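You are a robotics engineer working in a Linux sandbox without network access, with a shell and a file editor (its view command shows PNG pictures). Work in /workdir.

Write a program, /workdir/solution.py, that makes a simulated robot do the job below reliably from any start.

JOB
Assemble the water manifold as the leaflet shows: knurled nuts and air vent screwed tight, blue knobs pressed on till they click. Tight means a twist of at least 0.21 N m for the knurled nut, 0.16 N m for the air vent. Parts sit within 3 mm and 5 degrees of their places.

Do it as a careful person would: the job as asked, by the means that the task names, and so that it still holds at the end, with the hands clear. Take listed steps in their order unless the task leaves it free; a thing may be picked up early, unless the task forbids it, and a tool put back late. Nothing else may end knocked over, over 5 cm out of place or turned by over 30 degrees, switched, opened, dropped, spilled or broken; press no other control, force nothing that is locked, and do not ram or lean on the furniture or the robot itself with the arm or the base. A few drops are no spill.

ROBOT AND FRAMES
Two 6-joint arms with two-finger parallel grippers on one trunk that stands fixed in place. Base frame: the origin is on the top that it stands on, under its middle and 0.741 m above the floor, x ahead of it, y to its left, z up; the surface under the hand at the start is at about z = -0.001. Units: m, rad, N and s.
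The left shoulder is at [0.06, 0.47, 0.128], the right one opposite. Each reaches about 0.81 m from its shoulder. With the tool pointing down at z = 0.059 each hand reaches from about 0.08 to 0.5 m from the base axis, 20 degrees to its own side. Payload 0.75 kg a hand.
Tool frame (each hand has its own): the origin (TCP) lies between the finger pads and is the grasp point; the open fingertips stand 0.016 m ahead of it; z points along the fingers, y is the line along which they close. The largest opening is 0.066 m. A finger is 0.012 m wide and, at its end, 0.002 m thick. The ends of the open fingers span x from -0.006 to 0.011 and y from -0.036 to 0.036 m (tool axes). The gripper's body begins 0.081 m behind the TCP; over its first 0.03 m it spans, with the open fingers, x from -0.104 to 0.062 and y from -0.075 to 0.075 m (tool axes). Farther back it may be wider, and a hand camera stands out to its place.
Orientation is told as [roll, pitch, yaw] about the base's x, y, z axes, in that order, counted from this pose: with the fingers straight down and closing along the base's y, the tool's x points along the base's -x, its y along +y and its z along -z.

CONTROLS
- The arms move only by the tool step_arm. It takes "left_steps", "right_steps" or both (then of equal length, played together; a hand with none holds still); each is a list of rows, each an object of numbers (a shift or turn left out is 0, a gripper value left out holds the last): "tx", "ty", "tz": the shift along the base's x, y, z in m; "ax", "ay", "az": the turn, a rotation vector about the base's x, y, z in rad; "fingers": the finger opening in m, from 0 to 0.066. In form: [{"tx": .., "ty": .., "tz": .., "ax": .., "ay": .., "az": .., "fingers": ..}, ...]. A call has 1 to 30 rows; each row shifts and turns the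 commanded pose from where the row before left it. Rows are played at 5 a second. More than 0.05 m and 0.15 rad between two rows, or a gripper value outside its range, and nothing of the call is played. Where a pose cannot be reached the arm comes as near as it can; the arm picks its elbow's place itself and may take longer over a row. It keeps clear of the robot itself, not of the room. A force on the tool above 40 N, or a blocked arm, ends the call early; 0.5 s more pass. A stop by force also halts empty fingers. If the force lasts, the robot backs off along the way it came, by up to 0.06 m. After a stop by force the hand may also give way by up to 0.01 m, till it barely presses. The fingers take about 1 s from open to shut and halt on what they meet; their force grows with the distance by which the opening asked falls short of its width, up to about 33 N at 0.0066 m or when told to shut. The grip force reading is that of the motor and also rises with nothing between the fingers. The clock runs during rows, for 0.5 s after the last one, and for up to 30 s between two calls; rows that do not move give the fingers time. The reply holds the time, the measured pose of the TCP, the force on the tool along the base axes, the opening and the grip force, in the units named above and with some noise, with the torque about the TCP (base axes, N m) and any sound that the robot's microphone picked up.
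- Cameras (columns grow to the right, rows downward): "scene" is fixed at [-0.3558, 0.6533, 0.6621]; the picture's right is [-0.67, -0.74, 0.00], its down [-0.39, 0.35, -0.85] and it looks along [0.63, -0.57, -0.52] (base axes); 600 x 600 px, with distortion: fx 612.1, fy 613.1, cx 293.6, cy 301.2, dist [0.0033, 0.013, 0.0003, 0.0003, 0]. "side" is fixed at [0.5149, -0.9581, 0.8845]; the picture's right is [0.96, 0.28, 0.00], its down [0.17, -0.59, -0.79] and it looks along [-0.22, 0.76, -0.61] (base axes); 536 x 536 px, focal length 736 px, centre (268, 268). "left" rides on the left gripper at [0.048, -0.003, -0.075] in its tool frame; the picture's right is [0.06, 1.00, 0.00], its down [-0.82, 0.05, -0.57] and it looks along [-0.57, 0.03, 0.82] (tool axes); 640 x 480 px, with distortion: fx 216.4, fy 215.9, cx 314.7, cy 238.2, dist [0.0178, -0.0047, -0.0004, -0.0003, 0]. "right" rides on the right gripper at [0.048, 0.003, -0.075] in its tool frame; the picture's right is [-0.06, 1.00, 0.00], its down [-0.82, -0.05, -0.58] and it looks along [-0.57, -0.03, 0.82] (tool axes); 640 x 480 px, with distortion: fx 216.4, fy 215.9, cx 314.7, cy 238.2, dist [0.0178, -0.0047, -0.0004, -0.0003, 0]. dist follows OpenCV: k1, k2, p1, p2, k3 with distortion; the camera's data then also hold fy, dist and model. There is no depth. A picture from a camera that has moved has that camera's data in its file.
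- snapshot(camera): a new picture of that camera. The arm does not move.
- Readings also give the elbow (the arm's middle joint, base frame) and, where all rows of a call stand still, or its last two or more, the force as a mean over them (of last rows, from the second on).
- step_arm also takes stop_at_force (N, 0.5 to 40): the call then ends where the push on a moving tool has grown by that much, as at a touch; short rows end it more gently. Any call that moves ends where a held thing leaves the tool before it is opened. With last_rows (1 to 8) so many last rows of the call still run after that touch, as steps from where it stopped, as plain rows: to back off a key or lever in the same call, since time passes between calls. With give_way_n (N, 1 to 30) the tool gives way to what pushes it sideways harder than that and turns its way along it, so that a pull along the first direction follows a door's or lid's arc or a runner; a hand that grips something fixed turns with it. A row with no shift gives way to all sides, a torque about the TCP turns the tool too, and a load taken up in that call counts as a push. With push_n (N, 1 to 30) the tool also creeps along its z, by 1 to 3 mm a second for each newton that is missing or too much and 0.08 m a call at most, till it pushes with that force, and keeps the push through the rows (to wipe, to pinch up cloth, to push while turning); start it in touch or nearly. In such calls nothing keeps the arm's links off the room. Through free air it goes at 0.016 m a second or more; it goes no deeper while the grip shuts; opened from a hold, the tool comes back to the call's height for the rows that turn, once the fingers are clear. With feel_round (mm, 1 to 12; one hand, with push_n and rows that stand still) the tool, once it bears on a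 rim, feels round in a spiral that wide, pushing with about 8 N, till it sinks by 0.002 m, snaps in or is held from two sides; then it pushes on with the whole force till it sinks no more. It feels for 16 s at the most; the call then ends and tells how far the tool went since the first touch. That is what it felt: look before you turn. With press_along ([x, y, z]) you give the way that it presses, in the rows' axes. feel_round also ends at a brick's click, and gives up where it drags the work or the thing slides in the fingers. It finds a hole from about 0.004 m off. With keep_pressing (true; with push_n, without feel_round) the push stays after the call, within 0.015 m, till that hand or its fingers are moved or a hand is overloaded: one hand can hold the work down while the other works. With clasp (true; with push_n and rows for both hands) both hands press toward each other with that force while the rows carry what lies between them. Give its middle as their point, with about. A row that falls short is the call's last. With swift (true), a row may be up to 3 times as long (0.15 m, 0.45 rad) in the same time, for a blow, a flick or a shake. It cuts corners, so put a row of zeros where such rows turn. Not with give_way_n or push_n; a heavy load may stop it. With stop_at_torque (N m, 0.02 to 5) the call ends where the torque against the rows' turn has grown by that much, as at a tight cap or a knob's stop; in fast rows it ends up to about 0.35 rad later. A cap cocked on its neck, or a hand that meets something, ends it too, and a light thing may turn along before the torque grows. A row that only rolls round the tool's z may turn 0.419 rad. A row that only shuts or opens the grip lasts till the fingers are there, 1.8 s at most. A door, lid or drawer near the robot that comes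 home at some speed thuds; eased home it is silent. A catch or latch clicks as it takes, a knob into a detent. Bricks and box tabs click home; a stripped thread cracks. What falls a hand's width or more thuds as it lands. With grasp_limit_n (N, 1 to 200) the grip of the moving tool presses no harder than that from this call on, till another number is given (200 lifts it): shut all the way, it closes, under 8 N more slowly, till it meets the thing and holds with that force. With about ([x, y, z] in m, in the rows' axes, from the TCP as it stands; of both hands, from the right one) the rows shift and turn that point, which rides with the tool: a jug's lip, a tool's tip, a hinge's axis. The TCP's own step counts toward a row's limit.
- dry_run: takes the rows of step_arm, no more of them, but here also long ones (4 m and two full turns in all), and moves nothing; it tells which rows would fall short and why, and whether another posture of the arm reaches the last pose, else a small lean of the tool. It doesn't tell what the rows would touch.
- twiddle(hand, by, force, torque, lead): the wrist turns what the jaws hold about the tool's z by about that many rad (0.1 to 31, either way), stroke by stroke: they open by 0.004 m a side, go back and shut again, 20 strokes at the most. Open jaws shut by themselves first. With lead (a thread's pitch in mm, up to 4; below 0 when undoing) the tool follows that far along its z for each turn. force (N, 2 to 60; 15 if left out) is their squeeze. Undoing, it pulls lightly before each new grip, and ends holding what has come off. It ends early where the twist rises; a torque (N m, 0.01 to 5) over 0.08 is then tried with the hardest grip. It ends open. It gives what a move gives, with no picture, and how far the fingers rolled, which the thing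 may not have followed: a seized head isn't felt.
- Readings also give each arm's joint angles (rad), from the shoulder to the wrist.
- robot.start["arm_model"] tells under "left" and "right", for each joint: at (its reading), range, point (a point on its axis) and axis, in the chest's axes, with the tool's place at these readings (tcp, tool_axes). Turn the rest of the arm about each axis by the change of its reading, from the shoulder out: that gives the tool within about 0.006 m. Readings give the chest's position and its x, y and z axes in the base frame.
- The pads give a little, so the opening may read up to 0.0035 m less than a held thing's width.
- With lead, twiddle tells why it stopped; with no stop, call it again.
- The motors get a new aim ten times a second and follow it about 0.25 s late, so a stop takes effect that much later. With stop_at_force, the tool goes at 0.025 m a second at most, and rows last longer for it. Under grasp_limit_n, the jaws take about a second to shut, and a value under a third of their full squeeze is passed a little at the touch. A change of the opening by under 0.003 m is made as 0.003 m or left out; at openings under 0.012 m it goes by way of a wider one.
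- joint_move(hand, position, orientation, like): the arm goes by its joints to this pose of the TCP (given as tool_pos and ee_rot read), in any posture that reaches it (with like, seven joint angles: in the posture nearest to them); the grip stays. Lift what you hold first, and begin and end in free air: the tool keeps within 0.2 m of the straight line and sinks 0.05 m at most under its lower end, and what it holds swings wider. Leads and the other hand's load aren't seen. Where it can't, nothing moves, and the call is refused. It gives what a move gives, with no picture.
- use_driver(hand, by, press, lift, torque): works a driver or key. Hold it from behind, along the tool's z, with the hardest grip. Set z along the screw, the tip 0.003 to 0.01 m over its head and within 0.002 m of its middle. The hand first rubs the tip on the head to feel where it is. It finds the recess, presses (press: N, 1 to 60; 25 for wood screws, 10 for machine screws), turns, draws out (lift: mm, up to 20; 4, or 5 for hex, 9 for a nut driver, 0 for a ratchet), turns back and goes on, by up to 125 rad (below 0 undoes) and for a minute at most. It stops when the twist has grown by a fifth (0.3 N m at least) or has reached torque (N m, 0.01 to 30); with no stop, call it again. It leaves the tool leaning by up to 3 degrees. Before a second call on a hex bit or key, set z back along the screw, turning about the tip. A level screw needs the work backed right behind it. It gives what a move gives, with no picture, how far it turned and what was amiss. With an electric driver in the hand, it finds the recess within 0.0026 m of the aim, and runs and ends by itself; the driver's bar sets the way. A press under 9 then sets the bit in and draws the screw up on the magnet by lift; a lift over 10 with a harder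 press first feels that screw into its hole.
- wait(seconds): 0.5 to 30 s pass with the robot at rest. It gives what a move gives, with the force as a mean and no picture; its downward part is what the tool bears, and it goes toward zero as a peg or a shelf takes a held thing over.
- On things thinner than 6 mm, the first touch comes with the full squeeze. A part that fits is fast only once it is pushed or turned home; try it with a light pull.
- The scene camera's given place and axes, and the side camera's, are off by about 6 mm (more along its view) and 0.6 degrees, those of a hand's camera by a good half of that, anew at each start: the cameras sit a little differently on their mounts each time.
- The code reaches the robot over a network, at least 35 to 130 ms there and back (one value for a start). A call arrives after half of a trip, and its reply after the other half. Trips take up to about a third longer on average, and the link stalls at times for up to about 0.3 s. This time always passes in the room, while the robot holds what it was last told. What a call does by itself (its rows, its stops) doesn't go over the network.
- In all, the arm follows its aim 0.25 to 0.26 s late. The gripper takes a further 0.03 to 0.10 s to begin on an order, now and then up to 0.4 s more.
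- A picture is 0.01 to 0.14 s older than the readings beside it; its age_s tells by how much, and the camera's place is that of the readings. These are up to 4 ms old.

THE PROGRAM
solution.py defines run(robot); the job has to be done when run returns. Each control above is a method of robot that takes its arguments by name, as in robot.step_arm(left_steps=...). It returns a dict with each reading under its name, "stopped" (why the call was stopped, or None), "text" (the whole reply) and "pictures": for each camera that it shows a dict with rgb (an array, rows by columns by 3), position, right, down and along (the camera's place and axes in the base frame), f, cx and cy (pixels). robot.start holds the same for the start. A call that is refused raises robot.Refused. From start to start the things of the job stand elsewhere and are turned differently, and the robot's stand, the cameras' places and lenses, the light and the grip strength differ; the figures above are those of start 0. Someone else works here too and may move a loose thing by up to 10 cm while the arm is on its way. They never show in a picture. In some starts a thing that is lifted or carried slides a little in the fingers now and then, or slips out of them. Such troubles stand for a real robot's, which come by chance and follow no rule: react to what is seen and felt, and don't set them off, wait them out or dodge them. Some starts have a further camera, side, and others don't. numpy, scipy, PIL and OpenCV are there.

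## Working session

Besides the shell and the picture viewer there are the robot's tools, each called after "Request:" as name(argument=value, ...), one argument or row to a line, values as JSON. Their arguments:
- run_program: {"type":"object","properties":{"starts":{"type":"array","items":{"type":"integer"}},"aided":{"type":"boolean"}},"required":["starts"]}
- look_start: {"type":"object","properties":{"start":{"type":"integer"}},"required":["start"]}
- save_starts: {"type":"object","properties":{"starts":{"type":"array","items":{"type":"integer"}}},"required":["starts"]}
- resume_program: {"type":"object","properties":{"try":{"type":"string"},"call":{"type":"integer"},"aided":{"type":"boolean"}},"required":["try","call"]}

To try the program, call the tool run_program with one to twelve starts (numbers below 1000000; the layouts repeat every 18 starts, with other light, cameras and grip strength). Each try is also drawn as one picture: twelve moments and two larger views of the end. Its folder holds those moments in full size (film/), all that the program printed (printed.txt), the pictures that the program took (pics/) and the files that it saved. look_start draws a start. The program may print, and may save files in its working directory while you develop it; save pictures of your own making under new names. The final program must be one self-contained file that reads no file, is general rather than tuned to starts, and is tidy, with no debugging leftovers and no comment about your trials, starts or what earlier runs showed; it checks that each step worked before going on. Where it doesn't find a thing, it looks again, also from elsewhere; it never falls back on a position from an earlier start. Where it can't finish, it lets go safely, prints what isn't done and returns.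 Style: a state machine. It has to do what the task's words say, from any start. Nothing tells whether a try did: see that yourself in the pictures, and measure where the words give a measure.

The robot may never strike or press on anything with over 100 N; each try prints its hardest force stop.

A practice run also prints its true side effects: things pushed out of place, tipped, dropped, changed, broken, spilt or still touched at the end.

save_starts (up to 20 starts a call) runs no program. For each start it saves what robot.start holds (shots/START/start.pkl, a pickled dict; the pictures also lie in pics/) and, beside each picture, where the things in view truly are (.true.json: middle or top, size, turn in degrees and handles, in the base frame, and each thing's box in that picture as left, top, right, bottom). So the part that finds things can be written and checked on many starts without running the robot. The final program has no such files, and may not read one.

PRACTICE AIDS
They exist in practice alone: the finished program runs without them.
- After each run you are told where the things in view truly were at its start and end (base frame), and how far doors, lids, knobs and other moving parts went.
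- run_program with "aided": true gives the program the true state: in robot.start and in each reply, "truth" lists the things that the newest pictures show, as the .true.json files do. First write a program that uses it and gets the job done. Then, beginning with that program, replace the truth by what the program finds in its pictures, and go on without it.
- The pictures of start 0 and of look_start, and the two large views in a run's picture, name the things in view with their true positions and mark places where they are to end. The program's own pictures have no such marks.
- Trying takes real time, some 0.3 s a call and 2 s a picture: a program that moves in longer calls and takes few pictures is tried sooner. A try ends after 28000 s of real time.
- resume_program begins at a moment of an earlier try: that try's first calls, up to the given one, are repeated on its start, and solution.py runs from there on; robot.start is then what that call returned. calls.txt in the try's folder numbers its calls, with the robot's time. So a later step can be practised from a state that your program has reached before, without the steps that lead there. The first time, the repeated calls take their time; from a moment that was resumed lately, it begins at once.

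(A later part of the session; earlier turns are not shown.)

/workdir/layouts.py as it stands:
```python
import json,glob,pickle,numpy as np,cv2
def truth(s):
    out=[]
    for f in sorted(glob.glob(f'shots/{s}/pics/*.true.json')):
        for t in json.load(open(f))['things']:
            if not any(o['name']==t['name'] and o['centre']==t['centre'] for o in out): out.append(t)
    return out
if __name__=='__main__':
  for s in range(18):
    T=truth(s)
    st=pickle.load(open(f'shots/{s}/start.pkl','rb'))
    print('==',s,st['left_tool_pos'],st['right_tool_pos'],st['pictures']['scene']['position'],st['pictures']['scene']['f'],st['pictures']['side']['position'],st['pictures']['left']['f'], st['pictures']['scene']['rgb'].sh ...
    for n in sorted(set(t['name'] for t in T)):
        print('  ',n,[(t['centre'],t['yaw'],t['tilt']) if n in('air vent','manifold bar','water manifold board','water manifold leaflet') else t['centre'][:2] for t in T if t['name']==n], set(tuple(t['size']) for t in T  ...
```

View /workdir/v/scene0.png

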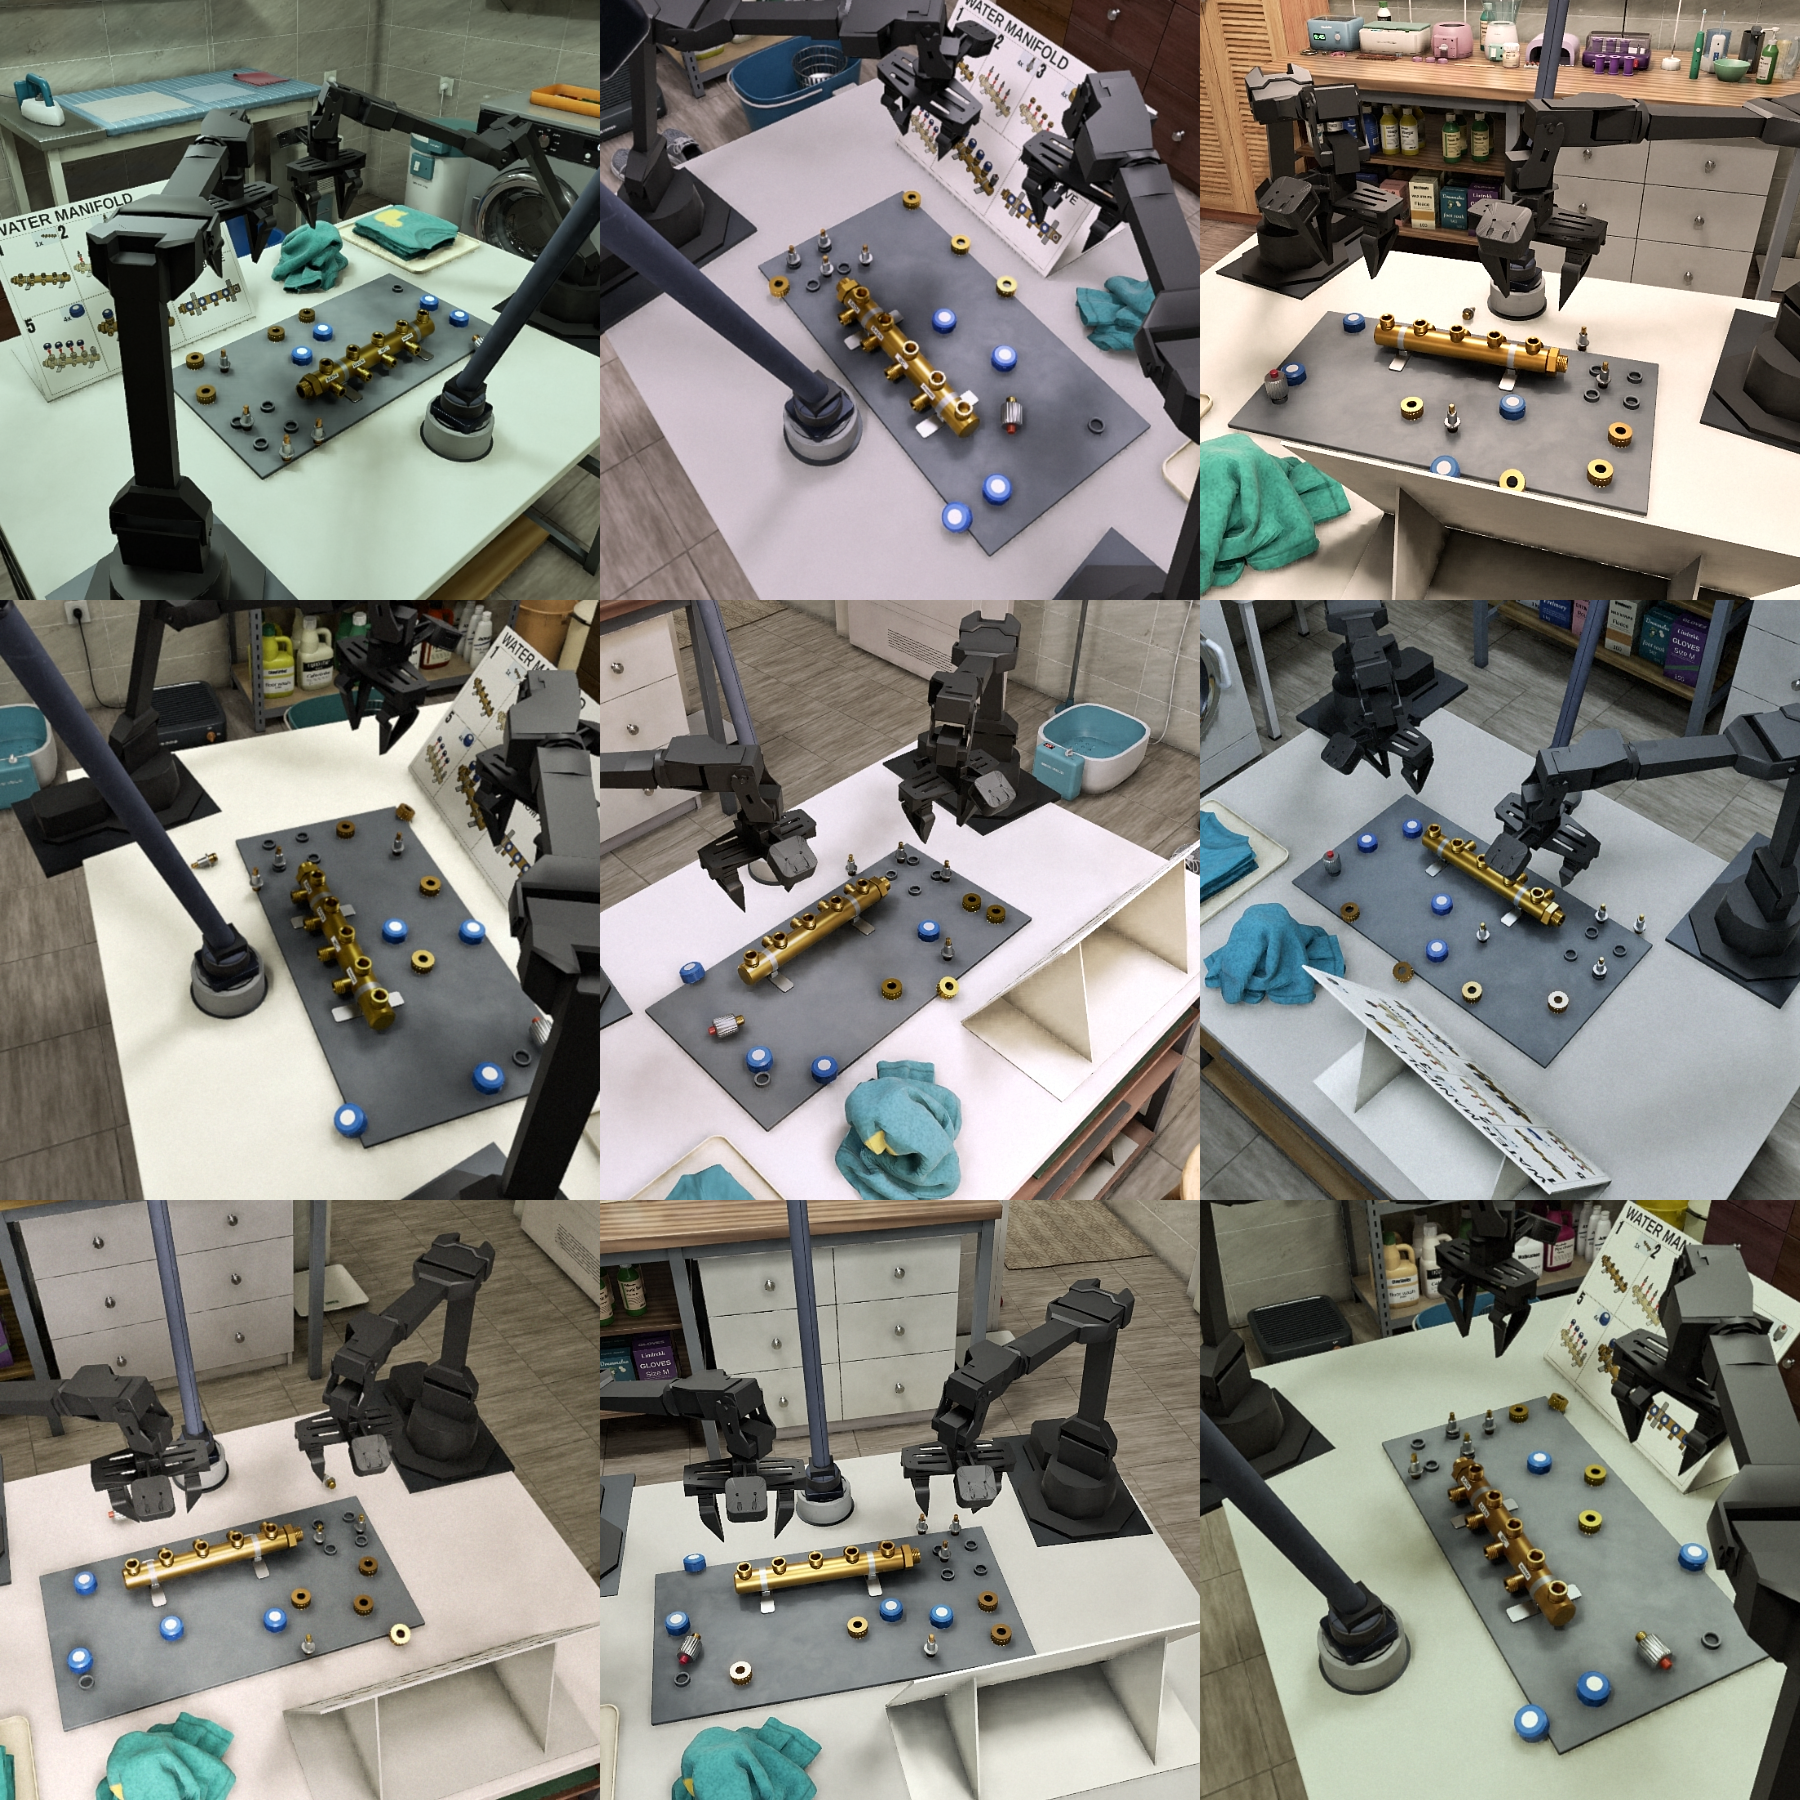

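```bash
cd /workdir; sed -i "s/set(tuple(t\['size'\]) for t in T if t\['name'\]==n)/''/; s/(t\['centre'\],t\['yaw'\],t\['tilt'\]) if n in('air vent','manifold bar','water manifold board','water manifold leaflet') else t\['centre'\]\[:2\]/(t['centre'],t.get('yaw'),t.get('tilt')) if n in('air vent','manifold bar','water manifold board','water manifold leaflet') or t.get('tilt') else t['centre']/" layouts.py; python3 layouts.py; cat shots/1/pics/000_left.true.json
```

```text
== 0 [0.311, 0.1708, 0.2431] [0.35, -0.057, 0.2408] [-0.3558  0.6533  0.6621] 612.1 [ 0.5149 -0.9581  0.8845] 216.4 (600, 600, 3)
   air vent [([0.089, -0.209, 0.018], -160.0, 108)] 
   knurled nut [[0.322, 0.239, 0.015], [0.377, 0.039, 0.015], [0.41, 0.2, 0.015], [0.385, -0.047, 0.015]] 
   manifold bar [([0.195, -0.016, 0.039], -93.0, 0)] 
   valve insert [[0.127, 0.173, 0.03], [0.133, 0.231, 0.03], [0.221, 0.234, 0.03], [0.36, 0.173, 0.03]] 
   valve knob [[0.177, -0.259, 0.017], [0.252, -0.263, 0.017], [0.294, 0.051, 0.017], [0.322, -0.029, 0.017]] 
   water manifold board [([0.265, -0.019, 0.007], -93.0, 0)] 
   water manifold leaflet [([0.576, 0.218, 0.132], -94.0, 0)] 
== 1 [0.3261, 0.1394, 0.2343] [0.336, -0.1116, 0.2334] [-0.2351 -0.3735  0.8705] 681.1 [0.923  0.0602 0.6529] 216.4 (600, 600, 3)
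   air vent [([0.193, -0.177, 0.014], 129.0, 90)] 
   knurled nut [[0.111, 0.23, 0.007], [0.368, -0.026, 0.007], [0.4, 0.216, 0.007], [0.382, 0.085, 0.007]] 
   teal t-shirt [[0.48, -0.228, 0.022]] 
   valve insert [[0.161, 0.254, 0.021], [0.185, 0.199, 0.021], [0.22, 0.245, 0.021], [0.246, 0.172, 0.021]] 
   valve knob [[0.1, -0.23, 0.008], ([0.035, -0.218, 0.007], -128.0, 24), [0.261, -0.109, 0.008], [0.248, -0.001, 0.008]] 
   water manifold board [([0.222, -0.013, -0.001], -98.0, 0)] 
   water manifold leaflet [([0.563, 0.139, 0.123], -99.0, 0)] 
== 2 [0.3145, 0.1634, 0.2378] [0.3453, -0.0796, 0.2366] [0.8937 0.3926 0.6251] 633.1 [-0.6134  0.7308  1.4858] 216.4 (600, 600, 3)
   air vent [([0.403, -0.199, 0.029], -79.0, 0)] 
   knurled nut [[0.258, 0.271, 0.01], ([0.398, 0.176, 0.009], 24.0, 31), [0.335, 0.268, 0.01], [0.339, -0.01, 0.01]] 
   manifold bar [([0.203, 0.009, 0.034], -79.0, 0)] 
   valve insert [[0.079, 0.154, 0.017], [0.163, 0.217, 0.025], ([0.075, -0.059, 0.003], 96.0, 104), [0.345, 0.059, 0.025]] 
   valve knob [[0.202, -0.215, 0.012], [0.356, -0.214, 0.012], ([0.419, 0.09, 0.01], -44.0, 20), [0.273, 0.117, 0.012]] 
   water manifold board [([0.271, 0.024, 0.002], -79.0, 0)] 
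   water manifold leaflet [([0.551, 0.276, 0.127], -79.0, 0)] 
== 3 [0.2777, 0.0858, 0.2804] [0.3137, -0.164, 0.2437] [-0.2316 -0.5773  0.7863] 707.4 [0.7893 0.4304 0.679 ] 216.4 (600, 600, 3)
   air vent [([0.31, -0.293, 0.023], 169.0, 90)] 
   knurled nut [[0.32, 0.191, 0.016], [0.254, -0.111, 0.016], ([0.439, 0.18, 0.015], -125.0, 31), [0.359, 0.007, 0.016]] 
   manifold bar [([0.167, -0.028, 0.04], -102.0, 0)] 
   teal t-shirt [[0.48, -0.271, 0.032]] 
   valve insert [[0.123, 0.147, 0.031], [0.178, 0.172, 0.031], ([0.078, 0.248, 0.009], -104.0, 104), [0.365, 0.103, 0.031]] 
   valve knob [[0.21, -0.301, 0.018], ([0.031, -0.261, 0.016], 76.0, 23), [0.255, -0.042, 0.018], [0.353, -0.102, 0.018]] 
   water manifold board [([0.235, -0.041, 0.008], -102.0, 0)] 
== 4 [0.3409, 0.0987, 0.2368] [0.3068, -0.1776, 0.2385] [ 1.054  -0.5283  0.95  ] 809.7 [-0.2453  0.6111  1.2375] 216.4 (600, 600, 3)
   air vent [([0.295, -0.266, 0.018], 164.0, 90)] 
   knurled nut [[0.31, 0.205, 0.011], ([0.434, 0.045, 0.008], -158.0, 24), [0.358, 0.218, 0.011], [0.384, -0.026, 0.011]] 
   manifold bar [([0.217, -0.05, 0.035], -82.0, 0)] 
   valve insert [[0.104, 0.095, 0.018], [0.139, 0.183, 0.026], [0.231, 0.214, 0.026], [0.381, 0.09, 0.026]] 
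   valve knob [[0.374, -0.258, 0.012], ([0.158, -0.255, 0.011], -117.0, 22), [0.446, -0.193, 0.012], [0.319, 0.101, 0.012]] 
   water manifold board [([0.287, -0.039, 0.003], -82.0, 0)] 
   water manifold leaflet [([0.566, 0.24, 0.127], -84.0, 0)] 
== 5 [0.3518, 0.2269, 0.2358] [0.3493, -0.0632, 0.2339] [0.9807 0.6589 1.0908] 808.2 [-0.0826  1.5474  1.0392] 216.4 (600, 600, 3)
   air vent [([0.425, -0.182, 0.027], -90.0, 0)] 
   knurled nut [[0.392, 0.301, 0.008], [0.466, 0.184, 0.008], ([0.506, 0.069, 0.004], -9.0, 16), [0.476, -0.087, 0.008]] 
   manifold bar [([0.271, 0.063, 0.032], -90.0, 0)] 
   valve insert [[0.18, 0.317, 0.015], [0.209, 0.257, 0.023], [0.302, 0.319, 0.023], [0.371, 0.126, 0.023]] 
   valve knob [[0.259, -0.142, 0.01], [0.34, -0.181, 0.01], [0.361, 0.025, 0.01], [0.44, 0.085, 0.01]] 
   water manifold board [([0.341, 0.064, 0.0], -90.0, 0)] 
   water manifold leaflet [([0.651, 0.312, 0.125], -94.0, 0)] 
== 6 [0.3077, 0.1766, 0.237] [0.3378, -0.1089, 0.2672] [ 1.1061 -0.1385  1.0896] 809.7 [ 0.01   -0.185   1.0276] 216.4 (600, 600, 3)
   air vent [([0.071, -0.157, 0.008], 2.0, 90)] 
   knurled nut [[0.319, 0.223, 0.009], [0.35, 0.094, 0.009], ([0.46, 0.224, 0.006], -70.0, 19), [0.392, 0.188, 0.009]] 
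   manifold bar [([0.239, -0.024, 0.033], -88.0, 0)] 
   valve insert [[0.236, 0.239, 0.024], ([0.098, 0.225, 0.002], -88.0, 104), [0.239, 0.162, 0.024], [0.446, 0.077, 0.024]] 
   valve knob [[0.215, -0.241, 0.01], [0.363, -0.267, 0.01], [0.345, -0.12, 0.01], [0.378, 0.042, 0.01]] 
   water manifold board [([0.309, -0.021, 0.001], -88.0, 0)] 
   water manifold leaflet [([0.62, 0.223, 0.126], -88.0, 0)] 
== 7 [0.3106, 0.1708, 0.2418] [0.3337, -0.1178, 0.2685] [ 1.1341 -0.0368  0.9958] 794.5 [-0.3685  0.6896  1.1458] 216.4 (600, 600, 3)
   air vent [([0.319, -0.234, 0.021], 166.0, 90)] 
   knurled nut [[0.292, 0.241, 0.014], [0.313, 0.025, 0.014], [0.362, 0.245, 0.014], [0.372, -0.158, 0.014]] 
   manifold bar [([0.2, -0.01, 0.038], -87.0, 0)] 
   valve insert [[0.12, 0.223, 0.029], [0.1, 0.167, 0.021], [0.181, 0.192, 0.029], [0.377, 0.13, 0.029]] 
   valve knob [[0.259, -0.257, 0.016], ([0.126, -0.235, 0.014], 62.0, 23), [0.285, 0.083, 0.016], [0.311, 0.16, 0.016]] 
   water manifold board [([0.269, -0.005, 0.006], -87.0, 0)] 
   water manifold leaflet [([0.531, 0.266, 0.131], -85.0, 0)] 
== 8 [0.3142, 0.165, 0.243] [0.3276, -0.1359, 0.2434] [-0.1958 -0.4758  0.7346] 707.4 [1.0636 0.4539 1.0427] 216.4 (600, 600, 3)
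   air vent [([0.262, -0.222, 0.023], 163.0, 90)] 
   knurled nut [[0.442, 0.235, 0.016], [0.432, 0.046, 0.016], ([0.517, 0.22, 0.014], -48.0, 28), [0.357, -0.019, 0.016]] 
   manifold bar [([0.239, 0.022, 0.04], -103.0, 0)] 
   teal t-shirt [[0.547, -0.229, 0.032]] 
   valve insert [[0.377, 0.233, 0.031], [0.224, 0.218, 0.031], [0.327, 0.264, 0.031], [0.314, 0.208, 0.031]] 
   valve knob [([0.092, -0.198, 0.014], -60.0, 16), [0.174, -0.211, 0.017], [0.419, -0.152, 0.017], [0.386, 0.12, 0.017]] 
   water manifold board [([0.308, 0.007, 0.008], -103.0, 0)] 
== 9 [0.3302, 0.1293, 0.2357] [0.331, -0.1281, 0.2573] [0.857  0.3769 1.199 ] 809.7 [-0.3369  0.9205  0.9053] 216.4 (600, 600, 3)
   air vent [([0.457, -0.261, 0.015], -71.0, 90)] 
   knurled nut [[0.273, 0.204, 0.008], [0.245, 0.153, 0.008], [0.34, 0.213, 0.008], [0.36, 0.063, 0.008]] 
   manifold bar [([0.205, -0.038, 0.032], -81.0, 0)] 
   valve insert [[0.087, 0.207, 0.023], [0.079, 0.159, 0.015], [0.211, 0.23, 0.023], [0.202, 0.162, 0.023]] 
   valve knob [[0.24, -0.279, 0.01], [0.35, -0.274, 0.01], ([0.459, -0.186, 0.008], 59.0, 21), [0.327, 0.154, 0.01]] 
   water manifold board [([0.274, -0.025, 0.0], -81.0, 0)] 
   water manifold leaflet [([0.54, 0.245, 0.125], -81.0, 0)] 
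== 10 [0.3311, 0.126, 0.2391] [0.3155, -0.1614, 0.2852] [-0.1897 -0.5249  0.6829] 652.2 [ 1.092 -0.414  0.874] 216.4 (600, 600, 3)
   air vent [([0.163, -0.182, 0.018], -124.0, 90)] 
   knurled nut [[0.303, 0.31, 0.011], [0.447, -0.05, 0.011], [0.385, 0.326, 0.011], [0.302, 0.216, 0.011]] 
   manifold bar [([0.222, 0.072, 0.035], -87.0, 0)] 
   valve insert [([0.081, 0.2, 0.004], -38.0, 104), [0.148, 0.262, 0.026], [0.24, 0.329, 0.026], [0.314, 0.094, 0.026]] 
   valve knob [([0.141, -0.052, 0.01], -173.0, 20), [0.231, -0.124, 0.013], [0.445, -0.108, 0.013], [0.339, -0.008, 0.013]] 
   water manifold board [([0.292, 0.076, 0.003], -87.0, 0)] 
   water manifold leaflet [([0.57, 0.334, 0.128], -80.0, 0)] 
== 11 [0.352, 0.0476, 0.2399] [0.284, -0.2121, 0.3038] [-0.6877  0.9985  1.2126] 809.7 [0.8435 0.2598 0.7465] 216.4 (600, 600, 3)
   air vent [([0.432, -0.237, 0.014], -166.0, 90)] 
   knurled nut [[0.266, 0.207, 0.015], ([0.39, -0.095, 0.013], -106.0, 31), ([0.385, 0.22, 0.012], 20.0, 26), [0.324, -0.048, 0.015]] 
   manifold bar [([0.164, -0.033, 0.039], -89.0, 0)] 
   valve insert [[0.141, 0.209, 0.029], ([0.014, 0.178, 0.008], -40.0, 104), [0.07, 0.048, 0.021], [0.379, 0.084, 0.029]] 
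   valve knob [[0.121, -0.286, 0.016], [0.239, -0.264, 0.016], [0.283, -0.199, 0.016], [0.259, -0.013, 0.016]] 
   water manifold board [([0.234, -0.03, 0.007], -89.0, 0)] 
   water manifold leaflet [([0.523, 0.229, 0.131], -89.0, 0)] 
== 12 [0.2978, 0.193, 0.3086] [0.3467, -0.0722, 0.2397] [-0.9778  0.8087  1.1864] 809.7 [-0.2876 -0.5118  0.734 ] 216.4 (600, 600, 3)
   air vent [([0.347, -0.157, 0.032], -78.0, 0)] 
   knurled nut [[0.215, 0.304, 0.014], [0.28, 0.174, 0.014], [0.265, 0.326, 0.014], [0.253, 0.026, 0.014]] 
   teal t-shirt [[0.53, -0.046, 0.03]] 
   valve insert [[0.044, 0.15, 0.029], ([-0.034, 0.244, 0.007], -83.0, 104), [0.122, 0.306, 0.029], [0.24, 0.084, 0.029]] 
   valve knob [[0.194, -0.136, 0.015], ([0.086, -0.127, 0.012], 37.0, 15), [0.275, -0.056, 0.015], [0.309, 0.075, 0.015]] 
   water manifold board [([0.213, 0.065, 0.006], -78.0, 0)] 
   water manifold leaflet [([0.467, 0.305, 0.131], -78.0, 0)] 
== 13 [0.3186, 0.1554, 0.2377] [0.3177, -0.1568, 0.2868] [-0.1433 -0.3817  0.9107] 633.1 [0.677  0.2768 0.9105] 216.4 (600, 600, 3)
   air vent [([0.435, -0.255, 0.017], -53.0, 90)] 
   knurled nut [[0.34, 0.227, 0.01], [0.366, -0.084, 0.01], [0.42, 0.241, 0.01], [0.419, 0.039, 0.01]] 
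   manifold bar [([0.247, -0.007, 0.034], -90.0, 0)] 
   valve insert [([0.112, 0.233, 0.003], 136.0, 104), [0.245, 0.181, 0.025], [0.223, 0.224, 0.025], [0.357, 0.005, 0.025]] 
   valve knob [[0.173, -0.201, 0.012], [0.319, -0.25, 0.012], [0.344, 0.12, 0.012], [0.424, -0.111, 0.012]] 
   water manifold board [([0.317, -0.005, 0.002], -90.0, 0)] 
   water manifold leaflet [([0.588, 0.196, 0.127], -89.0, 0)] 
== 14 [0.3347, 0.252, 0.2833] [0.2777, -0.0843, 0.2691] [-0.3904  0.4694  0.7024] 634.8 [ 0.8031 -0.0896  0.8245] 216.4 (600, 600, 3)
   air vent [([0.437, -0.176, 0.022], -79.0, 90)] 
   knurled nut [[0.281, 0.27, 0.015], [0.37, -0.055, 0.015], [0.37, 0.301, 0.015], [0.353, 0.184, 0.015]] 
   manifold bar [([0.229, 0.008, 0.039], -78.0, 0)] 
   valve insert [[0.106, 0.237, 0.03], ([0.048, 0.175, 0.008], -67.0, 104), [0.203, 0.244, 0.03], [0.314, 0.234, 0.03]] 
   valve knob [[0.234, -0.208, 0.017], [0.347, -0.217, 0.017], [0.364, 0.04, 0.017], [0.345, 0.111, 0.017]] 
   water manifold board [([0.297, 0.023, 0.007], -78.0, 0)] 
   water manifold leaflet [([0.536, 0.3, 0.132], -71.0, 0)] 
== 15 [0.3966, 0.4692, 0.264] [0.3585, -0.4085, 0.2684] [-0.1147  0.6891  0.9187] 560.8 [-0.307  -0.3988  0.9181] 216.4 (600, 600, 3)
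   air vent [([0.235, -0.35, 0.027], -103.0, 0)] 
   folded teal t-shirt [[0.349, -0.594, 0.028], [0.349, -0.589, 0.007]] 
   knurled nut [[0.294, 0.139, 0.009], [0.313, -0.014, 0.009], [0.362, 0.123, 0.009], ([0.408, 0.076, 0.006], -177.0, 20)] 
   teal t-shirt [[0.448, -0.326, 0.025]] 
   valve insert [([0.036, 0.072, 0.002], 78.0, 104), [0.112, 0.161, 0.024], [0.223, 0.165, 0.024], [0.302, 0.062, 0.024]] 
   valve knob [[0.031, -0.301, 0.01], [0.178, -0.341, 0.01], ([0.309, -0.344, 0.009], -147.0, 23), [0.267, -0.173, 0.01]] 
== 16 [0.3803, 0.2917, 0.264] [0.2897, -0.0187, 0.2369] [-0.3403  0.4793  0.7417] 809.7 [ 1.0749 -0.3015  0.9593] 216.4 (600, 600, 3)
   air vent [([0.388, -0.204, 0.029], -76.0, 0)] 
   knurled nut [[0.195, 0.266, 0.011], [0.268, 0.103, 0.011], [0.312, 0.286, 0.011], [0.318, 0.029, 0.011]] 
   manifold bar [([0.178, -0.005, 0.035], -76.0, 0)] 
   valve insert [[0.086, 0.236, 0.026], [0.124, 0.172, 0.026], [0.063, 0.182, 0.026], [0.357, 0.224, 0.018]] 
   valve knob [[0.231, -0.21, 0.012], [0.306, -0.225, 0.012], [0.341, 0.115, 0.012], [0.358, -0.038, 0.012]] 
   water manifold board [([0.246, 0.013, 0.003], -76.0, 0)] 
   water manifold leaflet [([0.497, 0.246, 0.128], -77.0, 0)] 
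== 17 [0.2868, 0.305, 0.3357] [0.3518, -0.0466, 0.2415] [-0.2199 -0.4921  0.7454] 748.4 [-0.6093 -0.9773  1.1653] 216.4 (600, 600, 3)
   air vent [([0.248, -0.219, 0.022], -45.0, 90)] 
   knurled nut [[0.295, 0.311, 0.015], [0.38, 0.064, 0.015], [0.379, 0.305, 0.015], [0.349, 0.15, 0.015]] 
   manifold bar [([0.228, 0.043, 0.039], -85.0, 0)] 
   teal t-shirt [[0.599, -0.096, 0.031]] 
   valve insert [[0.174, 0.295, 0.03], [0.145, 0.076, 0.03], [0.234, 0.301, 0.03], [0.246, 0.261, 0.03]] 
   valve knob [[0.336, -0.195, 0.017], [0.175, -0.209, 0.017], [0.435, 0.17, 0.017], [0.306, 0.083, 0.017]] 
   water manifold board [([0.297, 0.051, 0.007], -85.0, 0)] 
{"time_s": 0.0, "things": [{"name": "valve insert", "centre": [0.161, 0.254, 0.021], "size": [0.022, 0.022, 0.046], "yaw": -98.0, "tilt": 0, "foot_top_z": [-0.001, 0.044]}, {"name": "valve insert", "centre": [0.185, 0.199, 0.021], "size": [0.022, 0.022, 0.046], "yaw": -172.0, "tilt": 0, "foot_top_z": [-0.001, 0.044]}, {"name": "valve insert", "centre": [0.22, 0.245, 0.021], "size": [0.022, 0.022, 0.046], "yaw": -98.0, "tilt": 0, "foot_top_z": [-0.001, 0.044]}, {"name": "valve insert", "centre": [0.246, 0.172, 0.021], "size": [0.022, 0.022, 0.046], "yaw": 170.0, "tilt": 0, "foot_top_z": [-0.001, 0.044], "box": [327, -10, 352, 15]}, {"name": "knurled nut", "centre": [0.111, 0.23, 0.007], "size": [0.032, 0.032, 0.016], "yaw": 86.0, "tilt": 0, "foot_top_z": [-0.001, 0.015]}, {"name": "valve knob", "centre": [0.1, -0.23, 0.008], "size": [0.038, 0.038, 0.019], "yaw": 173.0, "tilt": 0, "foot_top_z": [-0.001, 0.018]}, {"name": "knurled nut", "centre": [0.368, -0.026, 0.007], "size": [0.032, 0.032, 0.016], "yaw": 148.0, "tilt": 0, "foot_top_z": [-0.001, 0.015], "box": [137, 106, 175, 139]}, {"name": "valve knob", "centre": [0.035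, -0.218, 0.007], "size": [0.038, 0.038, 0.019], "yaw": -128.0, "tilt": 24, "foot_top_z": [-0.013, 0.026]}, {"name": "knurled nut", "centre": [0.4, 0.216, 0.007], "size": [0.032, 0.032, 0.016], "yaw": 69.0, "tilt": 0, "foot_top_z": [-0.001, 0.015], "box": [338, 149, 361, 175]}, {"name": "valve knob", "centre": [0.261, -0.109, 0.008], "size": [0.038, 0.038, 0.019], "yaw": 89.0, "tilt": 0, "foot_top_z": [-0.001, 0.018], "box": [-15, -10, 35, 6]}, {"name": "knurled nut", "centre": [0.382, 0.085, 0.007], "size": [0.032, 0.032, 0.016], "yaw": -74.0, "tilt": 0, "foot_top_z": [-0.001, 0.015], "box": [241, 128, 268, 158]}, {"name": "valve knob", "centre": [0.248, -0.001, 0.008], "size": [0.038, 0.038, 0.019], "yaw": 147.0, "tilt": 0, "foot_top_z": [-0.001, 0.018], "box": [122, -11, 164, 2]}, {"name": "air vent", "centre": [0.193, -0.177, 0.014], "size": [0.03, 0.03, 0.053], "yaw": 129.0, "tilt": 90, "foot_top_z": [-0.003, 0.03]}, {"name": "water manifold leaflet", "centre": [0.563, 0.139, 0.123], "size": [0.42, 0.193, 0.265], "yaw": -99.0, "tilt": 0, "foot_top_z": [-0.009, 0.256], "box": [107, 172, 434, 432]}, {"name": "teal t-shirt", "centre": [0.48, -0.228, 0.022], "corners": [[0.389, -0.169, -0.008], [0.535, -0.337, -0.006], [0.573, -0.293, -0.006], [0.451, -0.104, -0.001]], "top_z": 0.102, "own_corners": [[0.559, -0.235, -0.008], [0.486, -0.232, -0.008], [0.446, -0.123, -0.008], [0.523, -0.312, -0.008]], "lies_open": 0.2, "neck": [0.4, -0.193, -0.004], "box": [-18, 124, 121, 213]}, {"name": "water manifold board", "centre": [0.222, -0.013, -0.001], "size": [0.58, 0.3, 0.016], "yaw": -98.0, "tilt": 0, "foot_top_z": [-0.009, 0.007], "box": [-18, -11, 447, 169]}]}
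```

View /workdir/v/scene1.png

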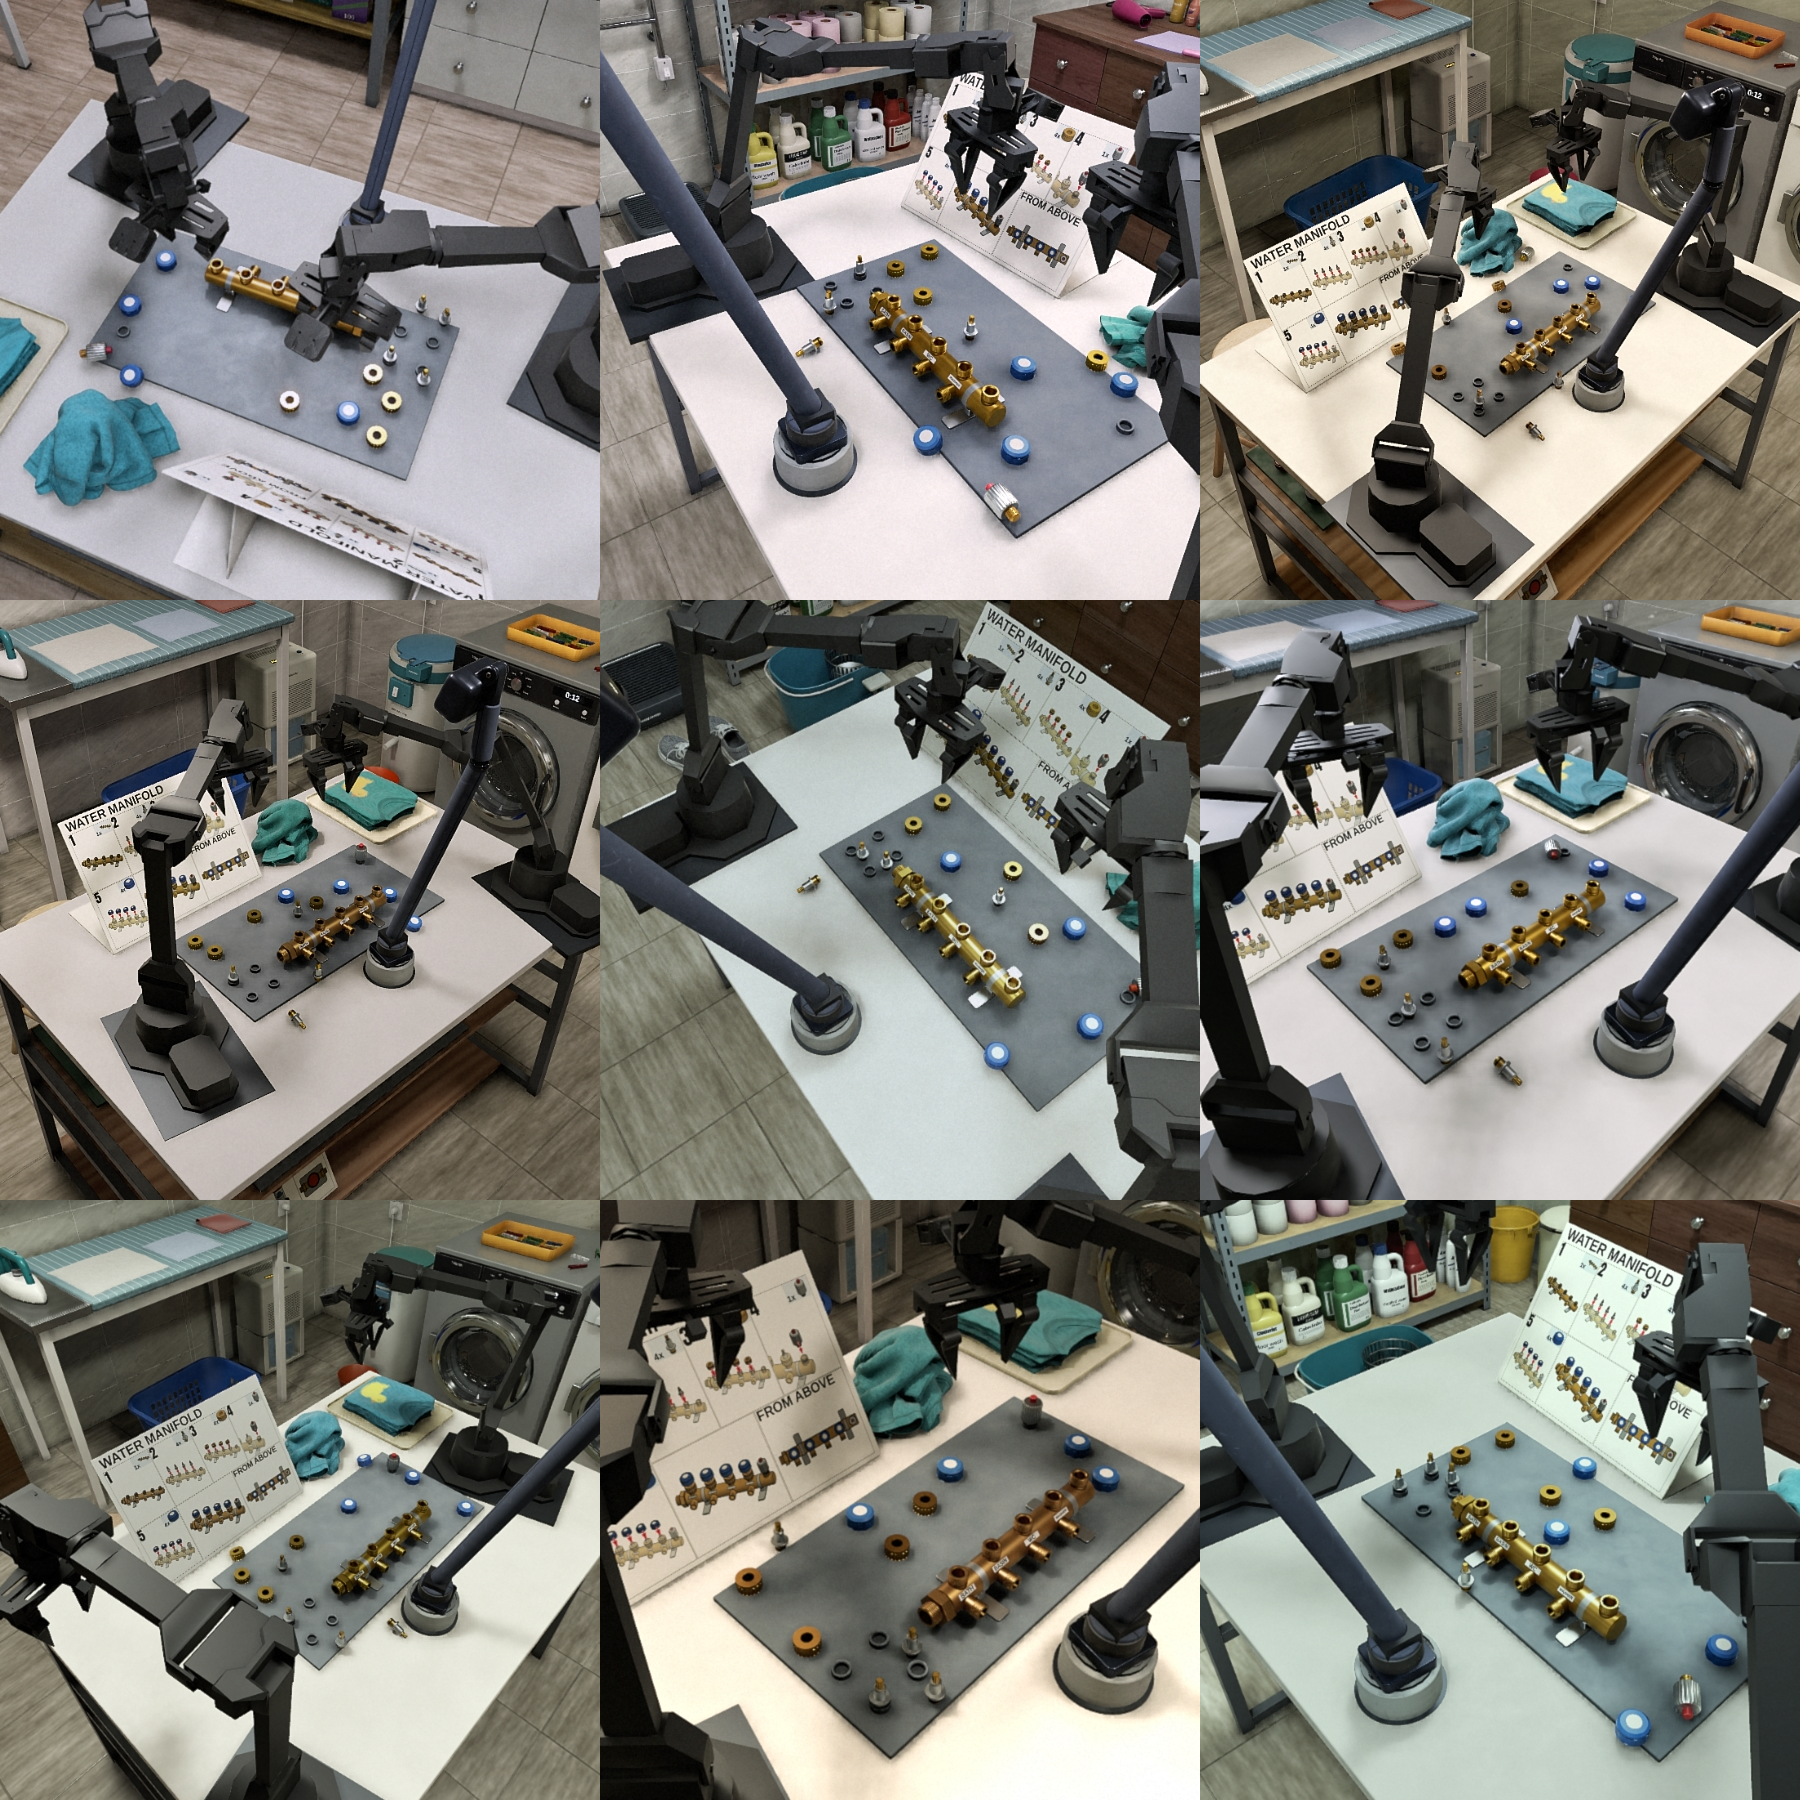

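```bash
cd /workdir; python3 -c "
import cv2,numpy as np
ims=[cv2.rotate(cv2.imread(f'shots/{s}/pics/000_left.png'),cv2.ROTATE_180) for s in [0,2,7,12,14,16]]
cv2.imwrite('v/a.png',np.vstack([np.hstack(ims[:3]),np.hstack(ims[3:])]))
"
```

```text
(no output)
```

View /workdir/v/a.png

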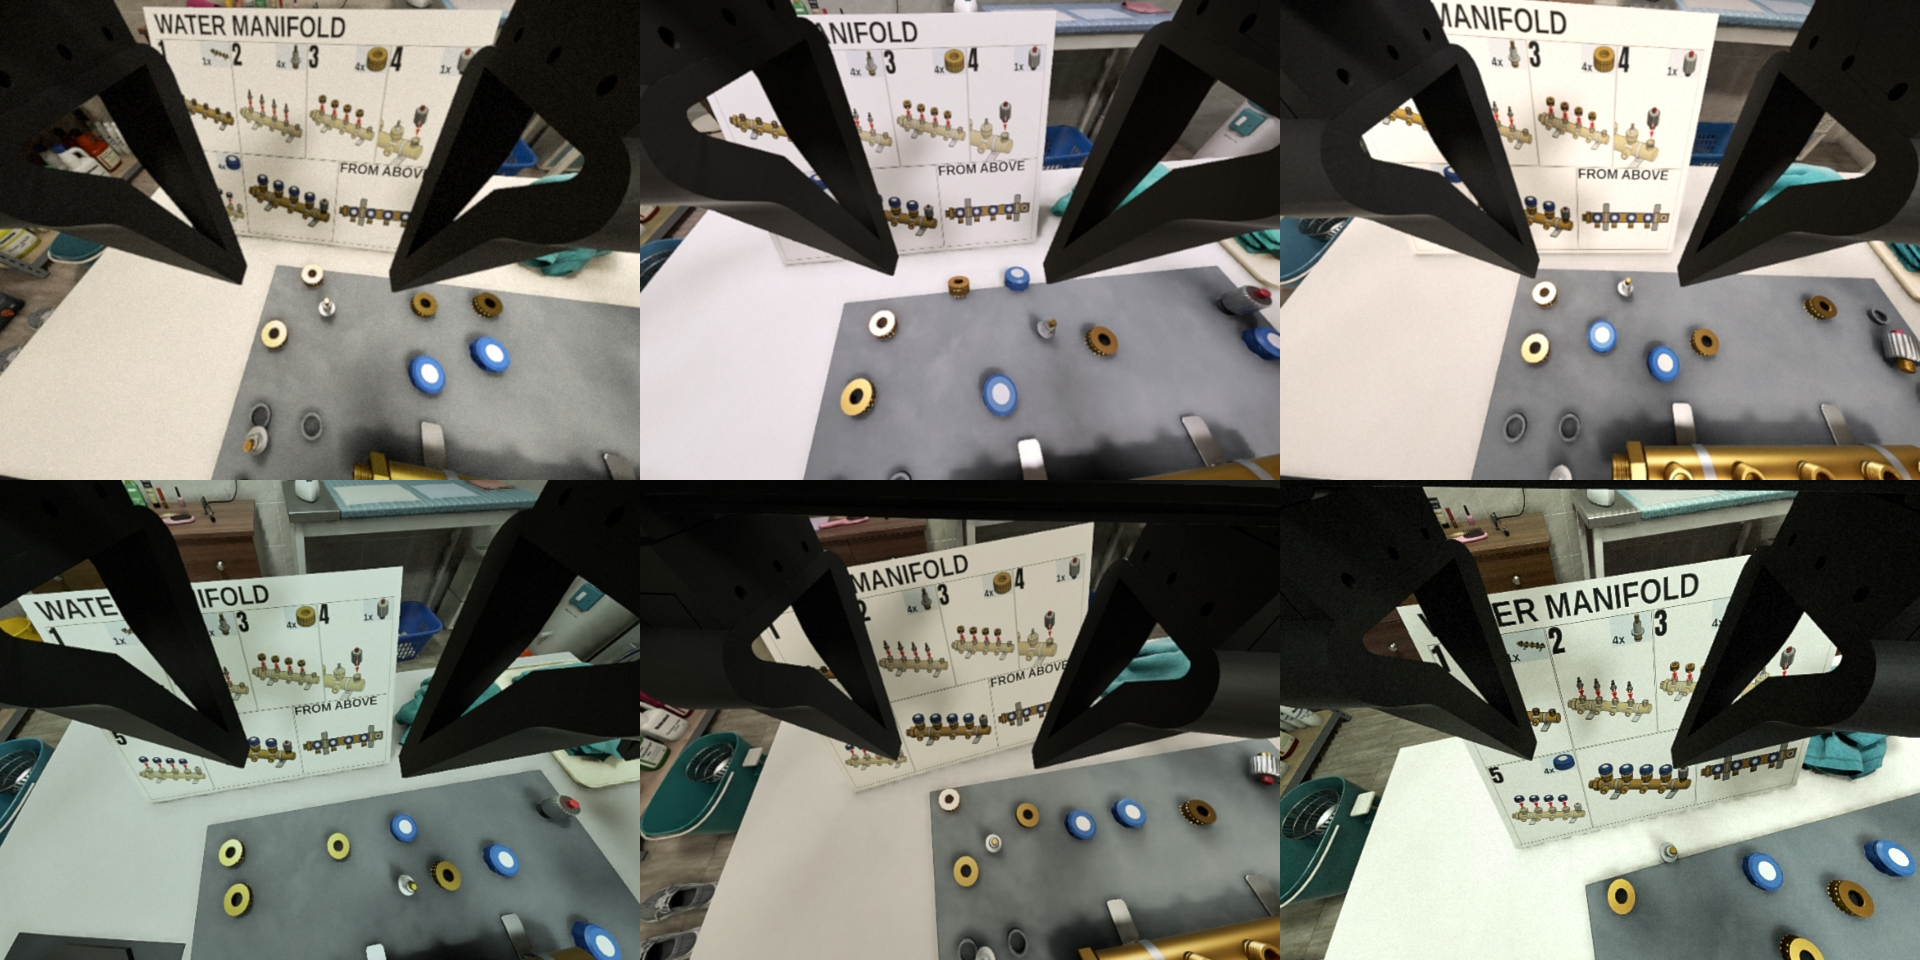

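Request:
look_start(
  start=10,
)

```text
time: 0.0
left_tool_pos: [0.3311, 0.126, 0.2391]
left_ee_rot: [0.009, 0.007, -0.002]
left_contact_force: [0.4, -1.9, 1.2]
left_wrist_torque: [0.01, -0.02, 0.0]
left_width: 0.0659
left_gripper_force: 0.1
left_joint angles: [0.902, 0.29, 0.0, 1.145, 0.0, 1.717, 0.901]
left_elbow: [0.148, 0.3582, 0.3977]
right_tool_pos: [0.3155, -0.1614, 0.2852]
right_ee_rot: [-0.012, 0.01, 0.0]
right_contact_force: [0.1, 0.3, -1.2]
right_wrist_torque: [-0.01, -0.02, -0.03]
right_width: 0.0659
right_gripper_force: 0.1
right_joint angles: [0.88, 0.182, 0.0, 1.145, 0.0, 1.833, 0.88]
right_elbow: [0.1321, -0.383, 0.412]
chest position: [-0.0002, -0.0002, 0.1278]
chest axes: [[1.0, 0.0, 0.0], [0.0, 1.0, 0.0], [0.0, 0.0, 1.0]]
pictures: runs/002_start10/pics/000_scene.png, runs/002_start10/pics/000_right.png, runs/002_start10/pics/000_left.png, runs/002_start10/pics/000_side.png
```

View /workdir/runs/002_start10/pics/000_scene.png

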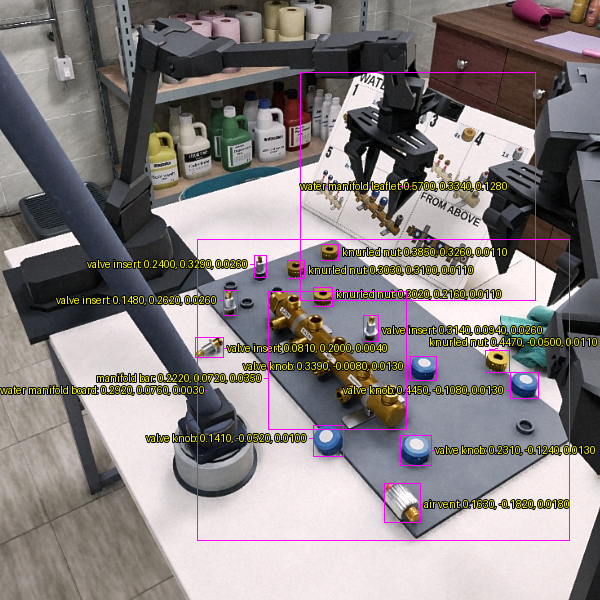

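```bash
cd /workdir; ls runs runs/*; python3 -c "
import cv2,numpy as np
a=cv2.imread('shots/10/pics/000_scene.png')[230:550,180:560]
cv2.imwrite('v/a.png',cv2.resize(a,None,fx=4,fy=4,interpolation=cv2.INTER_CUBIC))
"; pip list 2>/dev/null; which gcc g++ cc clang
```

```text
runs:
002_start10

runs/002_start10:
picswhich: no gcc in (/usr/local/sbin:/usr/local/bin:/usr/sbin:/usr/bin:/sbin:/bin)
which: no g++ in (/usr/local/sbin:/usr/local/bin:/usr/sbin:/usr/bin:/sbin:/bin)
which: no cc in (/usr/local/sbin:/usr/local/bin:/usr/sbin:/usr/bin:/sbin:/bin)
which: no clang in (/usr/local/sbin:/usr/local/bin:/usr/sbin:/usr/bin:/sbin:/bin)
```

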